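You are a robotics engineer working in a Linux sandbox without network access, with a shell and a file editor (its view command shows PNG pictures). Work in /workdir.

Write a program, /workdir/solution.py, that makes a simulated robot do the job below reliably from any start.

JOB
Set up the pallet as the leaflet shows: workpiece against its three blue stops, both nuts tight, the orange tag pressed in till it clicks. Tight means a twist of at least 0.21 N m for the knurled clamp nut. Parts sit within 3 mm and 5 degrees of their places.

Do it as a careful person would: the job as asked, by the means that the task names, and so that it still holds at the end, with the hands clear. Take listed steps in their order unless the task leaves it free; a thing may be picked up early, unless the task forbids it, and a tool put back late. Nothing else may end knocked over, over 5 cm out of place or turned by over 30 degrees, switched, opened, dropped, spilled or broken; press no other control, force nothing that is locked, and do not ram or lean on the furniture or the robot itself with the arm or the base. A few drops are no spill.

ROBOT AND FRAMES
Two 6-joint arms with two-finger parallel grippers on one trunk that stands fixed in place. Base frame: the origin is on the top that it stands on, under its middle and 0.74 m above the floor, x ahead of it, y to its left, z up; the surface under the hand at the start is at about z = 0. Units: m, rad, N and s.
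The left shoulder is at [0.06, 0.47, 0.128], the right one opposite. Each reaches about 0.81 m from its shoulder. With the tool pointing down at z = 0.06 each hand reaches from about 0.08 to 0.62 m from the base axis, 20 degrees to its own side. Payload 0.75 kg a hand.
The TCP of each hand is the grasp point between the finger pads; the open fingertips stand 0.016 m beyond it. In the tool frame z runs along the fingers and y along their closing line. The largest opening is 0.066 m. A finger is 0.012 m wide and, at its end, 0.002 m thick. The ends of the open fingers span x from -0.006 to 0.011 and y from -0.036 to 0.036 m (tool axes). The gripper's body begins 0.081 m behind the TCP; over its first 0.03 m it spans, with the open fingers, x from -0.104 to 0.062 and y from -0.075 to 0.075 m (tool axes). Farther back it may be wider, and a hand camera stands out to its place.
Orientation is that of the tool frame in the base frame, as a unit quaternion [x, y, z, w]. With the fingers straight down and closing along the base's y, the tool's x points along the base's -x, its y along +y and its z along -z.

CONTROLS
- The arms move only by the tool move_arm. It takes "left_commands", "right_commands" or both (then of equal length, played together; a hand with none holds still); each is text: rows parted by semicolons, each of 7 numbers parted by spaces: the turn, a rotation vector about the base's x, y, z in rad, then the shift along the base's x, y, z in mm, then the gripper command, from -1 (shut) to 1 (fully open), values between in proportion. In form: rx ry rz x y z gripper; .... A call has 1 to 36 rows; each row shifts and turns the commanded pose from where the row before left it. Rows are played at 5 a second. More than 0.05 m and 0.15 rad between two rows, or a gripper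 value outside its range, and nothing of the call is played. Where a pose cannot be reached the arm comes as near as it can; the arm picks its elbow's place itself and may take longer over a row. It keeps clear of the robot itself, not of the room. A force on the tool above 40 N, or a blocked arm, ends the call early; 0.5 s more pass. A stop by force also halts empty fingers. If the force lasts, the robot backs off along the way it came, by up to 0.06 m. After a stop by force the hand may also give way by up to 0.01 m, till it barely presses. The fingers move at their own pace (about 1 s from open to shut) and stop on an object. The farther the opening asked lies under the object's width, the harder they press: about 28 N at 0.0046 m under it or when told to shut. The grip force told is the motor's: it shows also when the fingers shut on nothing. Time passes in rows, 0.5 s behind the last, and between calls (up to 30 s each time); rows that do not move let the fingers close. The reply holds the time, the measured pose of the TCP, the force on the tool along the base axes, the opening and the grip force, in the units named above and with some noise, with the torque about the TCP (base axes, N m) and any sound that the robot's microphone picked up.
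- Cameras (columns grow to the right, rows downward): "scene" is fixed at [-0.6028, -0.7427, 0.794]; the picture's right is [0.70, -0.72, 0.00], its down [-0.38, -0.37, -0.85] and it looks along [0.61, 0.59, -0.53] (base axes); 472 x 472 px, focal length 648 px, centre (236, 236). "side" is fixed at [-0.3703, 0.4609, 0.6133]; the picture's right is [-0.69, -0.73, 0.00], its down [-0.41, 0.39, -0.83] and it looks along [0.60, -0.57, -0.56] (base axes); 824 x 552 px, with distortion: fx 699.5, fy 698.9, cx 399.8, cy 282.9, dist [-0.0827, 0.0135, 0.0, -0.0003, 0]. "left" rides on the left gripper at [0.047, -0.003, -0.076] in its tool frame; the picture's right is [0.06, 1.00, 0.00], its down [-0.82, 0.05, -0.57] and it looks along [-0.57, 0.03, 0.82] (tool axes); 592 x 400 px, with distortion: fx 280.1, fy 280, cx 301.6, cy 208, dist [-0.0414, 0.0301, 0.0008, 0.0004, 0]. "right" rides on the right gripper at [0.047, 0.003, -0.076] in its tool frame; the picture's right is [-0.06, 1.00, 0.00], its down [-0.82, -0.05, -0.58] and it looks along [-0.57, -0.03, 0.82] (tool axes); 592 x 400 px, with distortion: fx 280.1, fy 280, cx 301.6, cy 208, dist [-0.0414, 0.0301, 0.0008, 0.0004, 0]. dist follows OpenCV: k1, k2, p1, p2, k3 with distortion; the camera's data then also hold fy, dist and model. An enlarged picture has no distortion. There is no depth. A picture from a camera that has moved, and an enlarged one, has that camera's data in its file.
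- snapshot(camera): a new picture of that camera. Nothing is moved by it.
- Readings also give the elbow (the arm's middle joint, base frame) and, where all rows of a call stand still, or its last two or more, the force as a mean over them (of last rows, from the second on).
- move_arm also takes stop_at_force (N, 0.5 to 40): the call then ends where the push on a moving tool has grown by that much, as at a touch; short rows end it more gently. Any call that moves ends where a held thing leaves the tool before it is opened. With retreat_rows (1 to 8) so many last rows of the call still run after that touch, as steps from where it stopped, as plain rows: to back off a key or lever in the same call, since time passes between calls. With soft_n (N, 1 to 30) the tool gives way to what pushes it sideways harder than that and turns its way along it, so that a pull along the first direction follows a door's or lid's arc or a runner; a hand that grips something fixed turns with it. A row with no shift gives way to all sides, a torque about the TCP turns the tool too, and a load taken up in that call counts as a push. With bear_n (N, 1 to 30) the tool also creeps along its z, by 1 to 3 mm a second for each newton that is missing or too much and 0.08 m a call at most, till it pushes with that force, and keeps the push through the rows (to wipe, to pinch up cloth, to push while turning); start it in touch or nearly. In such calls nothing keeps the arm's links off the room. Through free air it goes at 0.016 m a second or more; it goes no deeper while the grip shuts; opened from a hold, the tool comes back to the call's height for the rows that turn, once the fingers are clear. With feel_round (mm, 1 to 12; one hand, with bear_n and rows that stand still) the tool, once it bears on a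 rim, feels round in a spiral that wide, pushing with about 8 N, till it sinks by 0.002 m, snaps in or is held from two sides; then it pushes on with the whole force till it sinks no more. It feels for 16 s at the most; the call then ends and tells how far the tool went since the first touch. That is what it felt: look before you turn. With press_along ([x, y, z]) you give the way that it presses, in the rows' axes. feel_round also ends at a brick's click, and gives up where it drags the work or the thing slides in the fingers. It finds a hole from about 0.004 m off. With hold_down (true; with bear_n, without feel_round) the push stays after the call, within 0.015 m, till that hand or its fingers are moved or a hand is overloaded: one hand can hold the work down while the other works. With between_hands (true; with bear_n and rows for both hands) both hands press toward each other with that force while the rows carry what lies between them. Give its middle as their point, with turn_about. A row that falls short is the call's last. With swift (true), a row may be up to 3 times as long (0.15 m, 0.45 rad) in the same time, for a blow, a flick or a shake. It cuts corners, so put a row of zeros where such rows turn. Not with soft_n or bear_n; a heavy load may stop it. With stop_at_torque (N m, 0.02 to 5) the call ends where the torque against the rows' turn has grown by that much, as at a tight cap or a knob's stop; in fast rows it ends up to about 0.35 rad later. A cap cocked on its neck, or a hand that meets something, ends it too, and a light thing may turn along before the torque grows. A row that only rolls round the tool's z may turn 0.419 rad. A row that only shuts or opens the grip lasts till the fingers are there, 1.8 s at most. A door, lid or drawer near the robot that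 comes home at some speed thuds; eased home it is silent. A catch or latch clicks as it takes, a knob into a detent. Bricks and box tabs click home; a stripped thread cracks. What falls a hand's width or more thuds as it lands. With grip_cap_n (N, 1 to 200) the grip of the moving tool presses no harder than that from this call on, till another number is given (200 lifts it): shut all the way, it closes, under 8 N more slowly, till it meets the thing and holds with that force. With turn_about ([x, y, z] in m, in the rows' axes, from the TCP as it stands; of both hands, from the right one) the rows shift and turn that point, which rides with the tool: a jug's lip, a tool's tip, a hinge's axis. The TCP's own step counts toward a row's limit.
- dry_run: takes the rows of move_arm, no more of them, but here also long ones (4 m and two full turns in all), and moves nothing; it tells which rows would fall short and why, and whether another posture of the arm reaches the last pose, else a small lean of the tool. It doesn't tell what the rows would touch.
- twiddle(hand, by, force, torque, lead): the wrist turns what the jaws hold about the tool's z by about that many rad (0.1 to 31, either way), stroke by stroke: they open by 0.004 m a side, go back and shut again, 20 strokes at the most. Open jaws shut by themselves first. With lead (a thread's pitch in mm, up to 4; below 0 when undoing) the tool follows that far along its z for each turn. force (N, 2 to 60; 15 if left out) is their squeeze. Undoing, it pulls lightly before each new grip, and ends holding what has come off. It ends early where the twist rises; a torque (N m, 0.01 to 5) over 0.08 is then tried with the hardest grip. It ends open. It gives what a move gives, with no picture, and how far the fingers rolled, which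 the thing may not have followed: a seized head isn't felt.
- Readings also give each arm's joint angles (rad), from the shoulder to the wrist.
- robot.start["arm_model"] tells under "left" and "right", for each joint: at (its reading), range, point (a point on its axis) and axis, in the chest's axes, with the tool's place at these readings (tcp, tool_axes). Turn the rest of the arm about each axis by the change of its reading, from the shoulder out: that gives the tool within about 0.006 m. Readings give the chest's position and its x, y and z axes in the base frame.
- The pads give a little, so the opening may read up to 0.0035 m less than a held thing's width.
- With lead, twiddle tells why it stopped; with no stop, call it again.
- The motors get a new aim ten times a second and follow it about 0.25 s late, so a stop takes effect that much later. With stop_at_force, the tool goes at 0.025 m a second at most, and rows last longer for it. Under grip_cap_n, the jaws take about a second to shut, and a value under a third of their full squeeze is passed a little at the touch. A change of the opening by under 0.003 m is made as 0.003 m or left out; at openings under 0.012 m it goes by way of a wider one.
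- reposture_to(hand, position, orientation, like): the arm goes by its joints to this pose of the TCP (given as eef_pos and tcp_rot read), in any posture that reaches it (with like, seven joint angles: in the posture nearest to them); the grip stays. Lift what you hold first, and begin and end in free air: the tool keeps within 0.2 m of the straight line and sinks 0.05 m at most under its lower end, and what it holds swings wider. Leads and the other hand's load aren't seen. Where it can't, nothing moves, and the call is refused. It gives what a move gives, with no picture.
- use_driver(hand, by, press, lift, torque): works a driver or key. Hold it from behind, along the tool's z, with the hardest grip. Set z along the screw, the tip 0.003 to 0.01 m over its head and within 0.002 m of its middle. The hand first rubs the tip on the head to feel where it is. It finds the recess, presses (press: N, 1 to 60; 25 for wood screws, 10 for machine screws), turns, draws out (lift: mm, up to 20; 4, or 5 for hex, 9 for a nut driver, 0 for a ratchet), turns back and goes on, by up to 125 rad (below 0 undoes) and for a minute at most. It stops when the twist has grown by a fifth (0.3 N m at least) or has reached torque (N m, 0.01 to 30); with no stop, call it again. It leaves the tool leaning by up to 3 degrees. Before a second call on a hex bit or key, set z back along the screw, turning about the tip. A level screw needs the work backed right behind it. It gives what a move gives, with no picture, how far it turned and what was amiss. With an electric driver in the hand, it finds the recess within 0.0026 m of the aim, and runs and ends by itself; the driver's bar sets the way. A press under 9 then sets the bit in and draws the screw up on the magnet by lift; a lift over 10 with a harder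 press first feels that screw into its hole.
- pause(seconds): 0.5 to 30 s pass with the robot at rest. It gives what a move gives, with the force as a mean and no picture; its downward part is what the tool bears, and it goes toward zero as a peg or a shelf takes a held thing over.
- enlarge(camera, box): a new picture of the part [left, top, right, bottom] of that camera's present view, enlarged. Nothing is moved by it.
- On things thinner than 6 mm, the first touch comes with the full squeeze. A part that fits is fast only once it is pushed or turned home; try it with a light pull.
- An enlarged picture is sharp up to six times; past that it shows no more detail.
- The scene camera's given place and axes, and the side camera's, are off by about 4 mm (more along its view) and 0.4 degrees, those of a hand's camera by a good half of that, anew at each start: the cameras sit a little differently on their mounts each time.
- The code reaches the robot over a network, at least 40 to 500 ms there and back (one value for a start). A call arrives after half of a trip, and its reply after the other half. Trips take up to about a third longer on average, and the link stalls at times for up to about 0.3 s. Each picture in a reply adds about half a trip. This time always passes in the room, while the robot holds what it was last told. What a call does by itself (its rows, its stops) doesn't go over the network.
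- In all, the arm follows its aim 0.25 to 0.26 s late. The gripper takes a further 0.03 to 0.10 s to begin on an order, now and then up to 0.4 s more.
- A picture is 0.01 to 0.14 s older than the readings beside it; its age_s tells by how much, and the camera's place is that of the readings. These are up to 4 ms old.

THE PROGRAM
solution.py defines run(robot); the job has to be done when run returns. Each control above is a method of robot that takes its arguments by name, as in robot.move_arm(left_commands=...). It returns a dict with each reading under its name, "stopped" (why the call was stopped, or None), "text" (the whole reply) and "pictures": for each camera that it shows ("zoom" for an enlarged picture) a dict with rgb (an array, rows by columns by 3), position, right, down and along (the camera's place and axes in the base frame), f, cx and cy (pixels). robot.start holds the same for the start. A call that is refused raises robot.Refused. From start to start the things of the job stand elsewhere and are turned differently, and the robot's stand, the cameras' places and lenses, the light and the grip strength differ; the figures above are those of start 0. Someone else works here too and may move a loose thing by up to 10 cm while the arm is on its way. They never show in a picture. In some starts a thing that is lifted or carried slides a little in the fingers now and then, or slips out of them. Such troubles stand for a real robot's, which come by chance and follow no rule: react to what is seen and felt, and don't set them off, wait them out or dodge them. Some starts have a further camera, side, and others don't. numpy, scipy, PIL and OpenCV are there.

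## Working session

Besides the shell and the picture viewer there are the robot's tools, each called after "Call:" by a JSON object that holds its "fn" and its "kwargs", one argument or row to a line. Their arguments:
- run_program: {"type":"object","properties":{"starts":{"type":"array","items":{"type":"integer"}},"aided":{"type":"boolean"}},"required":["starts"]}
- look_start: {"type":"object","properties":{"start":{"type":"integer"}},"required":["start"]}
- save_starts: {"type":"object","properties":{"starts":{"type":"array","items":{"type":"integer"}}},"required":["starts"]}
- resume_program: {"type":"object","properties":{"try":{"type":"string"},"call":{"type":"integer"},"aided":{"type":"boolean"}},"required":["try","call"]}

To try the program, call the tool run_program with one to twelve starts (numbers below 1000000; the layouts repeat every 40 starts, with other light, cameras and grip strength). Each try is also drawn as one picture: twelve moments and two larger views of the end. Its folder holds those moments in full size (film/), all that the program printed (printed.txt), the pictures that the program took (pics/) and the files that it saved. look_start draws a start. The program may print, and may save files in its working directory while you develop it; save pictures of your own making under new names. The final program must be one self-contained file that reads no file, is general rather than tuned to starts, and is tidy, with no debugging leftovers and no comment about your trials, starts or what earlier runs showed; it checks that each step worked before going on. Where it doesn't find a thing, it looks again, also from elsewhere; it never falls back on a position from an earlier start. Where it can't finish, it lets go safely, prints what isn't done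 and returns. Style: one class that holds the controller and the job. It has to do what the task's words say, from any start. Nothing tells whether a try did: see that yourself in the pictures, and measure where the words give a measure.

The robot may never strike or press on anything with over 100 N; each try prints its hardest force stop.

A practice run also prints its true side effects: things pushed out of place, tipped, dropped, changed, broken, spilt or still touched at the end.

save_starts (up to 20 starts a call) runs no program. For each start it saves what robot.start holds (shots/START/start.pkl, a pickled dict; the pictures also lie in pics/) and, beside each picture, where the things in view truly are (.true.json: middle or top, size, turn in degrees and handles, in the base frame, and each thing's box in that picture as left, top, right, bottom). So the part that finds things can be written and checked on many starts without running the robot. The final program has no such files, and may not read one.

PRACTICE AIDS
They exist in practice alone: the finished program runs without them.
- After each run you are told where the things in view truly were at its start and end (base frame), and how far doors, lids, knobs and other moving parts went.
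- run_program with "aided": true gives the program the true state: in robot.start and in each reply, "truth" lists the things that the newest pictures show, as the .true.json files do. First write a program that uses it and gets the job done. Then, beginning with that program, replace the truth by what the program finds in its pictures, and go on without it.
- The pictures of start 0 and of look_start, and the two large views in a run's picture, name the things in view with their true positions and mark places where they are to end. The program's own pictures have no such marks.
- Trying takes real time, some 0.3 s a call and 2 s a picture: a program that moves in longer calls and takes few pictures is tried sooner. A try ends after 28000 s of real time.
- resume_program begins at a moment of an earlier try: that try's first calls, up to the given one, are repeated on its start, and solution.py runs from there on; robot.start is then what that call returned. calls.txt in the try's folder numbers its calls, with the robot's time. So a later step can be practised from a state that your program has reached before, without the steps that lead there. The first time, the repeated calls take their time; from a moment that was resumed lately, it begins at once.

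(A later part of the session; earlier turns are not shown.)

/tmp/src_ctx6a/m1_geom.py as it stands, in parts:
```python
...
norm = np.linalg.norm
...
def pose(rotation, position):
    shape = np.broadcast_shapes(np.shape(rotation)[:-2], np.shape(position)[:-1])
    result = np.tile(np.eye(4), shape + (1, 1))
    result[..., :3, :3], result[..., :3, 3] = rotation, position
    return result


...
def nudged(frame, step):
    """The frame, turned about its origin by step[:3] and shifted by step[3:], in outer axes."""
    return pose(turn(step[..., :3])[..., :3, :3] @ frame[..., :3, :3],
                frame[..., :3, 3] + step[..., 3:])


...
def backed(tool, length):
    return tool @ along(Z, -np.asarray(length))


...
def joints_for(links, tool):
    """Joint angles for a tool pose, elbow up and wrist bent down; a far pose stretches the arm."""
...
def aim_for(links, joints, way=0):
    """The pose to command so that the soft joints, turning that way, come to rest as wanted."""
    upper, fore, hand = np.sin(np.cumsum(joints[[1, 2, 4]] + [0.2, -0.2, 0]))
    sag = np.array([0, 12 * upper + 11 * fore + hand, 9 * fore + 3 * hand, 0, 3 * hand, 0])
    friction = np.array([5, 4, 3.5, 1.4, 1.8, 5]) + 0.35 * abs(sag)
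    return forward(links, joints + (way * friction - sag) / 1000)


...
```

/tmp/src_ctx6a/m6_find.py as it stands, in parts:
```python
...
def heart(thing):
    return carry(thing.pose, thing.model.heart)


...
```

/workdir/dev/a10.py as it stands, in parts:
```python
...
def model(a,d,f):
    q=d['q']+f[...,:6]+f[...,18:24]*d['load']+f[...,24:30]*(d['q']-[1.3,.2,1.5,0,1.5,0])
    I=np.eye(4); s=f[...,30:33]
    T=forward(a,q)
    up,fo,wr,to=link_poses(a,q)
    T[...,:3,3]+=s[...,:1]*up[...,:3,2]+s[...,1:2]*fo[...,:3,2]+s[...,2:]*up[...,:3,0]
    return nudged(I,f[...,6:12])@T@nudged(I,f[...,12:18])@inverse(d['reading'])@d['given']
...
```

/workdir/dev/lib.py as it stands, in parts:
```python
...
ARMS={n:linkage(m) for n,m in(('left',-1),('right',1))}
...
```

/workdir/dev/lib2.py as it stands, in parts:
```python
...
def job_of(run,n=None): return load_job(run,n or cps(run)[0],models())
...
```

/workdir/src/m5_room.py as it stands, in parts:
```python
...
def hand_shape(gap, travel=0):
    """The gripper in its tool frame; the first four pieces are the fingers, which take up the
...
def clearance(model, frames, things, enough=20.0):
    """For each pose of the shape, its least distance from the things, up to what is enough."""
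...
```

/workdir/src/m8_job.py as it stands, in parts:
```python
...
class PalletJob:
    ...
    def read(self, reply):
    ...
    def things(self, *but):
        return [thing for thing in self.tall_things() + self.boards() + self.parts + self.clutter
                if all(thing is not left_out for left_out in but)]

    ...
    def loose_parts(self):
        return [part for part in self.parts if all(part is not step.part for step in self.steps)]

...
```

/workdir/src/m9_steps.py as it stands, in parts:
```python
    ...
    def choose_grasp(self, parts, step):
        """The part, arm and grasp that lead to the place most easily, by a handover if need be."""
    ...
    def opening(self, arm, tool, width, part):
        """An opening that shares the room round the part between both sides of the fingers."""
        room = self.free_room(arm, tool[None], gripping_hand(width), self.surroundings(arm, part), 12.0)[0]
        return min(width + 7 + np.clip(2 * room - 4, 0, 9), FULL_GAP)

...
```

```bash
cd /workdir; python3 - <<'EOF'
exec(open('/workdir/dev/lib2.py').read())
L=pickle.load(open('/workdir/runs/033_start23/log.pkl','rb'))
for k in list(range(222,243))+list(range(255,260)):
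    n,kw,r=L['calls'][k]
    for h in('left','right'):
      if h+'_commands' in kw and (h=='right' or k>250):
        rows=np.array([x.split() for x in kw[h+'_commands'].split(';')],float)
        print(k+1,h,len(rows),np.delete(r[h+'_joint angles'],2),np.array(r[h+'_eef_pos'])*1000,rows[:,3:6].sum(0).round(),abs(rows[:,:3]).sum().round(1))
J=job_of('033_start4',335); a=J.arms[0]; p=min(J.loose_parts(),key=lambda p:norm(heart(p)[:2]-(299,206))); st=[s for s in J.steps if not s.done][0]; c=J.choose_grasp([p],st)
T=p.pose@c.grasp; op=J.opening(a,T,c.width,p); print(op,J.leaflet.pose[:2,3],a.gap,a.grip)
for b in (0,20,45): print(b,[(t.model.name,clearance(hand_shape(66),backed(T,b),[t])[0].round(1),clearance(hand_shape(round(op)),backed(T,b),[t])[0].round(1)) for t in J.things() if clearance(hand_shape(66),backed(T,b),[t])[0]<15])
EOF
```

```text
257 left 16 [1.07 0.71 1.16 1.45 1.55 1.9 ] [138.5 -84.1 205.9] [-110. -146.  128.] 2.3
259 right 36 [-1.23 -0.66  1.8  -0.71  2.17 -1.87] [ -12.9 -586.9  367.1] [107. 391. -93.] 6.4
260 right 4 [-1.69 -0.82  1.94 -0.63  1.78 -2.37] [ -68.9 -577.5  345. ] [-57.   6. -26.] 0.2
17.0 [319.89  33.15] 65.9 17.0
0 [('leaflet', np.float64(-11.6), np.float64(5.6)), ('pin tray', np.float64(-0.4), np.float64(8.1)), ('heel post', np.float64(-8.6), np.float64(1.6))]
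20 [('leaflet', np.float64(-0.8), np.float64(16.9)), ('pin tray', np.float64(-2.7), np.float64(13.7)), ('heel post', np.float64(-8.9), np.float64(7.3))]
45 [('leaflet', np.float64(13.4), np.float64(20.0)), ('heel post', np.float64(-2.8), np.float64(19.1))]
```

```bash
cd /workdir; python3 - <<'EOF'
exec(open('/workdir/dev/lib2.py').read())
L=pickle.load(open('/workdir/runs/033_start23/log.pkl','rb'))
r=L['calls'][256][2]; q=np.delete(r['right_joint angles'],2); print(q); A=ARMS['right']; T=aim_for(A,q)
rows=np.array([x.split() for x in L['calls'][258][1]['right_commands'].split(';')],float)
for k,row in enumerate(rows):
    T=nudged(T,row[:6])
    if k%3==2: print(k+1,joints_for(A,T),T[:3,3].round(),norm(row[:3]).round(2),norm(row[3:6]).round())
print([v for a,v in L['calls'][258][2].items() if 'reach' in a], L['calls'][258][2]['text'][-300:])
EOF
```

```text
[-2.51 -0.85  1.93 -0.01  2.04 -2.1 ]
3 [-2.08 -0.79  1.86 -0.25  2.11 -2.03] [ -17. -520.  331.] 0.13 8.0
6 [-1.54 -0.72  1.8  -0.54  2.18 -1.92] [ -22. -549.  356.] 0.13 16.0
9 [-1.02 -0.63  1.77 -0.8   2.22 -1.8 ] [   5. -597.  379.] 0.13 22.0
12 [-0.55 -0.54  1.78 -0.99  2.22 -1.67] [  70. -632.  392.] 0.13 27.0
15 [-0.13 -0.46  1.81 -1.14  2.2  -1.54] [ 154. -631.  398.] 0.13 29.0
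18 [ 0.24 -0.37  1.84 -1.25  2.16 -1.41] [ 233. -590.  395.] 0.13 31.0
21 [ 0.58 -0.28  1.89 -1.33  2.11 -1.28] [ 293. -518.  384.] 0.13 32.0
24 [ 0.89 -0.2   1.95 -1.39  2.05 -1.15] [ 321. -425.  365.] 0.13 33.0
27 [ 1.19 -0.11  2.01 -1.44  1.98 -1.02] [ 313. -327.  339.] 0.13 35.0
30 [ 1.48 -0.03  2.08 -1.48  1.9  -0.89] [ 269. -236.  306.] 0.13 36.0
33 [ 1.77  0.06  2.14 -1.51  1.83 -0.75] [ 195. -165.  267.] 0.13 37.0
36 [ 2.06  0.15  2.22 -1.55  1.75 -0.62] [ 100. -125.  223.] 0.13 38.0
['row 9 (row 9: joint 5 at its end (1 is at the shoulder); short by 0.023 m and 0.122 rad)'] f reach, approached as far as the arm can: row 9 (row 9: joint 5 at its end (1 is at the shoulder); short by 0.023 m and 0.122 rad)
right joints allow a turn about the tool's z of: [4.887, -1.047]
chest position: [-0.0, -0.0001, 0.1279]
chest axes: [[1.0, 0.0, 0.0], [0.0, 1.0, 0.0], [0.0, 0.0, 1.0]]
```

```bash
cd /workdir; wc -l src/*.py; cat dev/mk.sh
```

```text
  197 src/m1_geom.py
  176 src/m2_shapes.py
  129 src/m3_things.py
  267 src/m4_sight.py
  118 src/m5_room.py
  151 src/m6_find.py
  371 src/m8_job.py
  508 src/m9_steps.py
 1917 total
#!/bin/bash
# usage: mk.sh extra.py ...   -> solution.py
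cd /workdir; cat src/m*.py "$@" > solution.py; python3 -c "import ast;ast.parse(open('solution.py').read())"
```

```bash
cd /workdir; cat src/m8_job.py
```

```text
# ---------------------------------------------------------------- the controller and the job

PARKED = np.array([0.4, 0.03, 1.25, 0, 1.85, 0])
ZONES = {"left": ((10, 320), (50, 300)), "right": ((10, 320), (-360, -140))}
MIDDLE = ((80, 250), (-130, 50))
MEETING_ROOM = (120, -140, 120), (300, 140, 260)
HANDOVER_COST, DETOUR_COST = 3.0, 14.0
THREAD_LEAD = 1.5 / (2 * np.pi)  # for each radian
AMPLE_TWIST, LEAST_TWIST = 0.34, 0.28  # N m as read, which includes 0.05 of the wrist's friction
TRIES_PER_STEP = 10


class PalletJob:
    """Drives both arms and sets up the pallet."""

    def __init__(self, robot):
        self.robot, self.dice, self.clicked = robot, np.random.default_rng(0), False
        self.arms = [Record(name=name, plain=linkage(mirror), links=linkage(mirror), held=None,
                            grip=FULL_GAP, way=np.zeros(6), bias=np.zeros(3), sightings=[],
                            tints=[], home=forward(linkage(mirror), PARKED))
                     for name, mirror in (("left", -1), ("right", 1))]
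        self.read(robot.start)
        for arm in self.arms:
            picture = robot.start["pictures"][arm.name]
            arm.lens = pose((inverse(arm.reading) @ camera_of(picture))[:3, :3],
                            LENS_PLACE * [1, arm.plain.mirror, 1])
            arm.focal, arm.centre = picture["f"], np.array([picture["cx"], picture["cy"]])
            arm.command = tool_pose(arm.reading[:3, 3] + 8 * Z, 0)
        self.body, self.models = robot_body(), part_shapes()
        self.leaflet = Record(model=leaflet_shape(720), pose=along(X, 310))
        self.pallet, self.pallet_model, self.trays = None, pallet_shape(), []
        self.parts, self.clutter, self.last_seen, self.unsearched = [], [], {}, []
        self.steps = [Record(**vars(step), part=None, done=False, tries=0) for step in STEPS]

    # ------------------------------------------------------------ what is where

    def read(self, reply):
        self.reply = reply
        self.clicked |= any(word in str(reply.get("heard")) for word in ("snap", "click"))
        for arm in self.arms:
            turned_as = forward(arm.plain, np.delete(reply[arm.name + "_joint angles"], 2))
            self.note(arm, pose(turned_as[:3, :3],
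                                np.array(reply[arm.name + "_eef_pos"]) * 1000 + arm.bias))
            arm.gap = reply[arm.name + "_finger_gap"] * 1000

    @staticmethod
    def note(arm, reading):
        arm.reading, arm.joints = reading, joints_for(arm.plain, reading)
        arm.tool = forward(arm.links, arm.joints)
        if arm.held:
            arm.held.pose = arm.tool @ arm.hold

    def other(self, arm):
        return self.arms[arm is self.arms[0]]

    def tall_things(self):
        return self.body + [self.leaflet]

    def boards(self):
        return self.trays + [self.pallet] * bool(self.pallet)

    def things(self, *but):
        return [thing for thing in self.tall_things() + self.boards() + self.parts + self.clutter
                if all(thing is not left_out for left_out in but)]

    def surroundings(self, arm, *but):
        other = self.other(arm)
        return self.things(*but) + [Record(model=hand_shape(round(other.gap)), pose=other.tool)]

    def loose_parts(self):
        return [part for part in self.parts if all(part is not step.part for step in self.steps)]

    def lose(self, part):
        """Notes that the part is no longer where it was thought to be."""
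        self.parts = [known for known in self.parts if known is not part]
        self.last_seen[part.model.name] = heart(part)
        self.unsearched.append(part.model.name)
        for arm in self.arms:
            arm.held = None if arm.held is part else arm.held
        for step in self.steps:
            if step.part is part:
                step.part, step.done = None, False

    def move_pallet(self, frame):
        for part in [step.part for step in self.steps if step.part] + [self.pallet]:
            part.pose = frame @ inverse(self.pallet.pose) @ part.pose

    def free_room(self, arm, tools, hand, things, enough):
        """For each tool pose, how far the hand stays from the things; below 0 if out of reach."""
        room = np.minimum(lowest(hand, tools), enough)
        room[self.ease(arm, tools) < 0] = -1
        fair = room > 0
        room[fair] = np.minimum(room[fair], clearance(hand, tools[fair], things, enough))
        return room

    def ease(self, arm, tools):
        return leeway(arm.links, joints_for(arm.links, tools), self.tall_things())

    # ------------------------------------------------------------ moving

    def send(self, arm, commands, most_turn=0.149, **options):
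        """Plays one row for each commanded pose."""
        for first in range(0, len(commands), 36):
            rows = []
            for command in commands[first:first + 36]:
                step = step_between(arm.command, command)
                step /= max(1, norm(step[:3]) / most_turn, norm(step[3:]) / 49)
                arm.command = nudged(arm.command, step)
                rows.append(" ".join(f"{value:.6f}" for value in (*step, arm.grip / 33 - 1)))
            self.read(self.robot.move_arm(**{arm.name + "_commands": ";".join(rows)}, **options))
            if self.reply["stopped"]:
                arm.command = aim_for(arm.plain, arm.joints)
                raise Mishap(f"the {arm.name} arm stopped: {self.reply['stopped']}")

    def play(self, arm, path, pace=1.0, trust=1.0, **options):
        """Takes the arm along a path of joint angles, allowing for its sag and friction. In free
        air, where it ends tells how far off its command is."""
        steps = step_between(forward(arm.plain, path[:-1]), forward(arm.plain, path[1:]))
        marks = np.r_[0, np.cumsum(np.maximum(norm(steps[:, :3], axis=1) / 0.13,
                                              norm(steps[:, 3:], axis=1) / 42))] / pace
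        shares = [1.0] if marks[-1] < 0.25 else [0.5] + [1] * int(marks[-1]) + [0.5, 0.15]
        commands, turned_at = [], arm.joints
        for mark_now in np.cumsum(shares) / np.sum(shares) * marks[-1]:
            joints = np.array([np.interp(mark_now, marks, column) for column in path.T])
            moved = abs(joints - turned_at) > 0.0012
            arm.way = np.where(moved, np.sign(joints - turned_at), arm.way)
            turned_at = np.where(moved, joints, turned_at)
            commands.append(aim_for(arm.plain, joints, arm.way))
        self.send(arm, commands + commands[-1:] * (2 if pace < 1 else 1), **options)
        error = step_between(arm.command, aim_for(arm.plain, arm.joints, arm.way))
        if trust and (norm(error[:3]) > 0.25 or norm(error[3:]) > 35):
            raise Mishap(f"the {arm.name} arm fell short")
        arm.command = nudged(arm.command, error * trust)

    def glide(self, arm, goal, pace=0.5, trust=0.8, **options):
        """A short straight move."""
        self.play(arm, joints_for(arm.links, straight(arm.tool, goal, 6)), pace, trust, **options)

    def settle(self, arm, goal, slack=0.6):
        """Shifts the tool to the goal's position, without turning it."""
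        for attempt in range(6):
            miss = goal[:3, 3] - arm.tool[:3, 3]
            if norm(miss * [1, 1, 0.4]) < slack + attempt / 20:
                break
            self.glide(arm, shift(miss) @ arm.tool, trust=0.6)
            if norm(self.reply[arm.name + "_ft_force"][:2]) > 13:
                raise Mishap(f"something is in the way of the {arm.name} hand")

    def bear(self, arm, touch, force):
        """Goes on to where it expects a touch, and pushes straight down there with the force."""
        joints = joints_for(arm.links, touch)
        pushing = joints + lead_for(arm.links, joints, -force * Z)
        self.play(arm, np.array([arm.joints, joints, pushing]), pace=0.12, trust=0)

    def roll(self, arm, angle, pace=0.41, **options):
        """Turns the tool about its own axis by the wrist's last joint alone."""
        angles = np.linspace(0, angle, 2 + int(abs(angle) / pace))
        self.send(arm, list(arm.command @ about(Z, np.r_[angles[1:], angle, angle])), 0.418, **options)

    def set_grip(self, arm, gap):
        arm.grip = gap
        self.send(arm, [arm.command])

    def route(self, arm, goal):
        """A path of joint angles to the goal that keeps clear of all things, or None."""
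        hand, things = hand_shape(round(max(arm.gap, arm.grip))), self.surroundings(arm, arm.held)
        for attempt, height in enumerate([0, 110, 150, 200] + [0, 110, 150] * 12):
            first, last = (raised(end, max(height - end[2, 3], 0)) for end in (arm.tool, goal))
            start, end = joints_for(arm.links, np.array([first, last]))
            detour = self.dice.normal((0, 0, -0.25, 0, 0.1, 0), 0.15) * (attempt > 3)
            shares = np.linspace(0, 1, 30)[:, None]
            path = np.vstack([joints_for(arm.links, straight(arm.tool, first, 5)),
                              start + (end - start) * shares + detour * np.sin(np.pi * shares),
                              joints_for(arm.links, straight(last, goal, 5))])
            ease, tools = leeway(arm.links, path, self.tall_things()), forward(arm.links, path)
            if ease.min() > min(ease[0], ease[-1], 0) - 0.01:
                floor = 0 if self.parts else 90
                room = np.minimum(clearance(hand, tools, things), lowest(hand, tools) - floor)
                if arm.held:
                    room = np.minimum(room, clearance(arm.held.model, tools @ arm.hold, things))
                ends = [norm(tools[:, :3, 3] - tools[k, :3, 3], axis=1) / 5 + room[k] for k in (0, -1)]
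                if room[-1] > -1 and np.all(room > np.minimum(np.minimum(*ends), 18 - attempt / 5) - 3):
                    return path
        return None

    def travel(self, arm, goal):
        path = self.route(arm, goal)
        if path is None:
            raise Mishap(f"no clear way for the {arm.name} arm")
        self.play(arm, path)

    def park(self, arm):
        if norm(step_between(arm.tool, arm.home) * np.repeat([100, 1], 3)) > 30:
            self.travel(arm, arm.home)

    # ------------------------------------------------------------ looking

    def look(self, arm, points=None):
        """A view from the hand's camera, enlarged round the points if any are given."""
        if points is None:
            picture = self.robot.snapshot(camera=arm.name)["pictures"][arm.name]
        else:
            pixels, depth = project(self.outlook(arm, arm.tool), points)
            size = np.array([592, 400])
            half = size / 2 * np.clip(max(*np.ptp(pixels, axis=0) / size * 1.3, 45 / depth.mean()),
                                      0.2, 1)
            middle = np.clip((pixels.min(axis=0) + pixels.max(axis=0)) / 2, half, size - half)
            picture = self.robot.enlarge(camera=arm.name, box=[
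                int(edge) for edge in np.r_[middle - half, middle + half]])["pictures"]["zoom"]
        view = view_of(picture, arm.tints, points is not None)
        reading = view.pose @ inverse(arm.lens)
        arm.bias = arm.bias + (reading - arm.reading)[:3, 3] / 3
        self.note(arm, reading)
        view.arm, view.joints, view.pose = arm, arm.joints, self.outlook(arm, arm.tool).pose
        view.labels[covered(view, arm.tool, hand_shape(round(arm.gap)).pieces[:4], 0.012)] = HIDDEN
        return view

    @staticmethod
    def outlook(arm, tool):
        """What the hand's camera would have before it with the tool at this pose."""
        return Record(pose=tool @ arm.links.mount @ arm.lens, focal=arm.focal, centre=arm.centre)

    def viewpoints(self, arm, targets, count, distance):
        """Tool poses from which the targets are seen well and from many sides, in a short round."""
        yaw, slant, far = self.dice.uniform((-np.pi, 15 * DEG, 0.85), (np.pi, 45 * DEG, 1.2),
                                            (700, 3)).T
        sight = np.c_[np.sin(slant) * np.cos(yaw), np.sin(slant) * np.sin(yaw), -np.cos(slant)]
        eyes = targets[self.dice.integers(len(targets), size=700)] - sight * far[:, None] * distance
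        tools = tool_pose(eyes, yaw, 18 * DEG - slant) @ shift(-arm.lens[:3, 3])
        tools = tools[lowest(hand_shape(FULL_GAP), tools) > (80 if self.parts else 115)]
        tools = tools[self.ease(arm, tools) > 0.1]
        tools = tools[self.free_room(arm, tools, hand_shape(FULL_GAP), self.things(), 35.0) > 30]
        cameras = self.outlook(arm, tools).pose
        local = carry(inverse(cameras), targets)
        across, down = np.moveaxis(local[..., :2] / np.maximum(local[..., 2:], 1), -1, 0)
        worth = ((abs(across) < 0.95) & (down > -0.66) & (down < np.where(abs(across) < 0.2, 0.2, -0.26))
                 ) * np.minimum(1, distance * 1.1 / norm(local, axis=-1)) ** 2
        rays, wanted, chosen = unit(targets - cameras[:, None, :3, 3]), worth.copy(), []
        for _ in range(min(count, len(tools))):
            best = np.argmax(wanted.sum(axis=1))
            alike = np.exp(-(angle_between(rays, rays[best]) / 0.6) ** 2)
            wanted *= 1 - worth[best] * (0.4 + 0.6 * alike)
            wanted[best] = 0
            chosen.append(tools[best])
        return sorted(chosen, key=lambda tool: -np.copysign(1, arm.joints[5])
                      * joints_for(arm.links, tool)[5])

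    def tour(self, arm, targets, count, distance=240):
        """Views of the targets from many sides."""
        self.park(self.other(arm))
        views, arm.grip = [], FULL_GAP
        for tool in self.viewpoints(arm, targets, count, distance):
            path = self.route(arm, tool)
            if path is not None:
                self.play(arm, path)
                views.append(self.look(arm))
        return views

    def refit(self, arm, part, spread, view=None):
        """Corrects the part's pose by a close look, and tells whether it fits the picture."""
        view = view or self.look(arm, carry(part.pose, part.model.points))
        expected, scale = part.pose, view.focal / project(view, heart(part))[1]
        for firmness, reaches in ((spread + stiffness([1e-3] * 3 + [99] * 3), (3.5, 2.5, 1.5, 1)),
                                  (spread, (0.9, 0.7, 0.5, 0.5))):
            fit([view], [part], [(part, expected, firmness)], self.surroundings(arm, part),
                [max(2, round(reach * scale)) for reach in reaches])
        part.agreement = agreement(part, [view], [view.labels])
        LOG('refit', part.model.name, round(part.support, 2), round(part.agreement, 2), round(part.shown / scale),
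            step_between(expected, part.pose) * [57, 57, 57, 1, 1, 1])
        return part.support > 0.45 and part.support + part.agreement > 0.25

    def pallet_as_seen(self, arm):
        """The pallet's pose as this arm's camera has it from here."""
        view, seen = self.look(arm), Record(model=self.pallet.model, pose=self.pallet.pose)
        fit([view], [seen], [(seen, seen.pose, stiffness([0.01] * 3 + [3] * 3))],
            self.things(self.pallet), (8, 4, 2, 2))
        LOG('pallet', round(seen.support, 2), round(seen.shown), step_between(self.pallet.pose, seen.pose) * [57, 57, 57, 1, 1, 1])
        if seen.support < 0.55:
            seen = pallet_in(view, self.pallet_model)
        if seen is None:
            raise Mishap("the pallet is not where it was")
        if norm((seen.pose - self.pallet.pose)[:2, 3]) > 2:
            self.move_pallet(levelled(seen.pose, PALLET_TOP))
        return seen.pose

    # ------------------------------------------------------------ finding

    def sight_pallet(self, view):
        """Notes where the camera truly was, if the view shows the pallet."""
        found = pallet_in(view, self.pallet_model)
        if found:
            self.pallet = self.pallet or Record(model=found.model,
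                                                pose=levelled(found.pose, PALLET_TOP))
            true = Record(**{**vars(view), "pose": self.pallet.pose @ inverse(found.pose) @ view.pose})
            firmness = fit([true], [self.pallet], [(true, true.pose, stiffness([0.05] * 3 + [20] * 3))],
                           reaches=(2,))
            doubt = 3 * np.linalg.inv(firmness) + np.diag(np.repeat([0.0005, 0.3], 3) ** 2)
            view.arm.sightings.append((view.joints, true.pose,
                                       np.linalg.cholesky(np.linalg.inv(doubt)).T))

    def survey(self):
        """Finds the pallet, learns from it how the arms are off, and finds all else."""
        views, self.pallet = [], None
        for arm in self.arms:
            arm.sightings = []
            views += self.tour(arm, patch(MIDDLE), 5) + self.tour(arm, patch(ZONES[arm.name]), 7)
        self.park(self.arms[1])
        for view in views:
            self.sight_pallet(view)
        if min(len(arm.sightings) for arm in self.arms) < 3:
            raise Mishap("the pallet was not seen well enough")
        self.pallet.pose = calibrate(self.arms) @ self.pallet.pose
        for arm in self.arms:
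            self.note(arm, arm.reading)
        for view in views:
            view.pose = self.outlook(view.arm, forward(view.arm.links, view.joints)).pose
        scene = view_of(self.robot.snapshot(camera="scene")["pictures"]["scene"], [])
        self.leaflet = find_leaflet(views + [scene]) or self.leaflet
        trays = [find_tray(model, side, views) for model, side in zip(tray_shapes(), (1, -1))]
        self.trays = [tray for tray in trays if tray]
        self.add_parts(views)
        self.views = views

    def add_parts(self, views):
        names = [step.name for step in self.steps]
        for part in self.parts:
            names.remove(part.model.name)
        for part in find_parts([self.models[name] for name in names], views, self.things()):
            part.pose, part.sure = rested(part, self.boards()), part.pose[2, 2] > 0.99
            self.parts.append(part)
            LOG('found', part.model.name, heart(part), part.pose[:3, 2], round(part.support, 2), round(part.agreement, 2))

    def search(self, centre, reach, doubted=None):
        """Looks over a square of the bench and brings the list of loose parts up to date."""
        targets = patch(np.clip([centre[:2] - reach, centre[:2] + reach], *BENCH).T)
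        views, count = [], 4 + reach // 40
        for arm in sorted(self.arms, key=lambda arm: arm.plain.mirror * centre[1]):
            near = targets[targets[:, 1] * arm.plain.mirror < 60]
            if len(near) > 8 and (len(views) < 3 or reach > 150):
                views += self.tour(arm, near, count, 190 if reach < 50 else 240)
        for part in self.loose_parts():
            showing = [views[k] for k in views_on(heart(part), views, self.things(part))]
            if part is doubted or len(showing) > 1 and agreement(
                    part, showing, [view.labels for view in showing]) < -0.2:
                self.lose(part)
        self.add_parts(views)
        names = [part.model.name for part in self.parts]
        self.unsearched = [name for name in self.unsearched
                           if names.count(name) < [step.name for step in STEPS].count(name)]

    def look_closely(self, centre, doubted):
        """Finds out from several sides how a part lies."""
        self.search(centre, 15, doubted)
        for part in self.loose_parts():
            part.sure |= norm(heart(part) - centre) < 40

    def find(self, name):
        """The loose parts of this name. If none is known, it looks for them, ever more widely.
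        What was lost lately is sought first, as it may lie in the way."""
        while self.unsearched:
            self.search(self.last_seen[self.unsearched.pop()], 110)
        for reach in (0, 220, 450):
            if reach:
                self.search(self.last_seen.get(name, BENCH.mean(axis=0)), reach)
            parts = [part for part in self.loose_parts() if part.model.name == name]
            if parts:
                return parts
        self.clutter = []
        raise Mishap(f"no {name} is to be seen")
```

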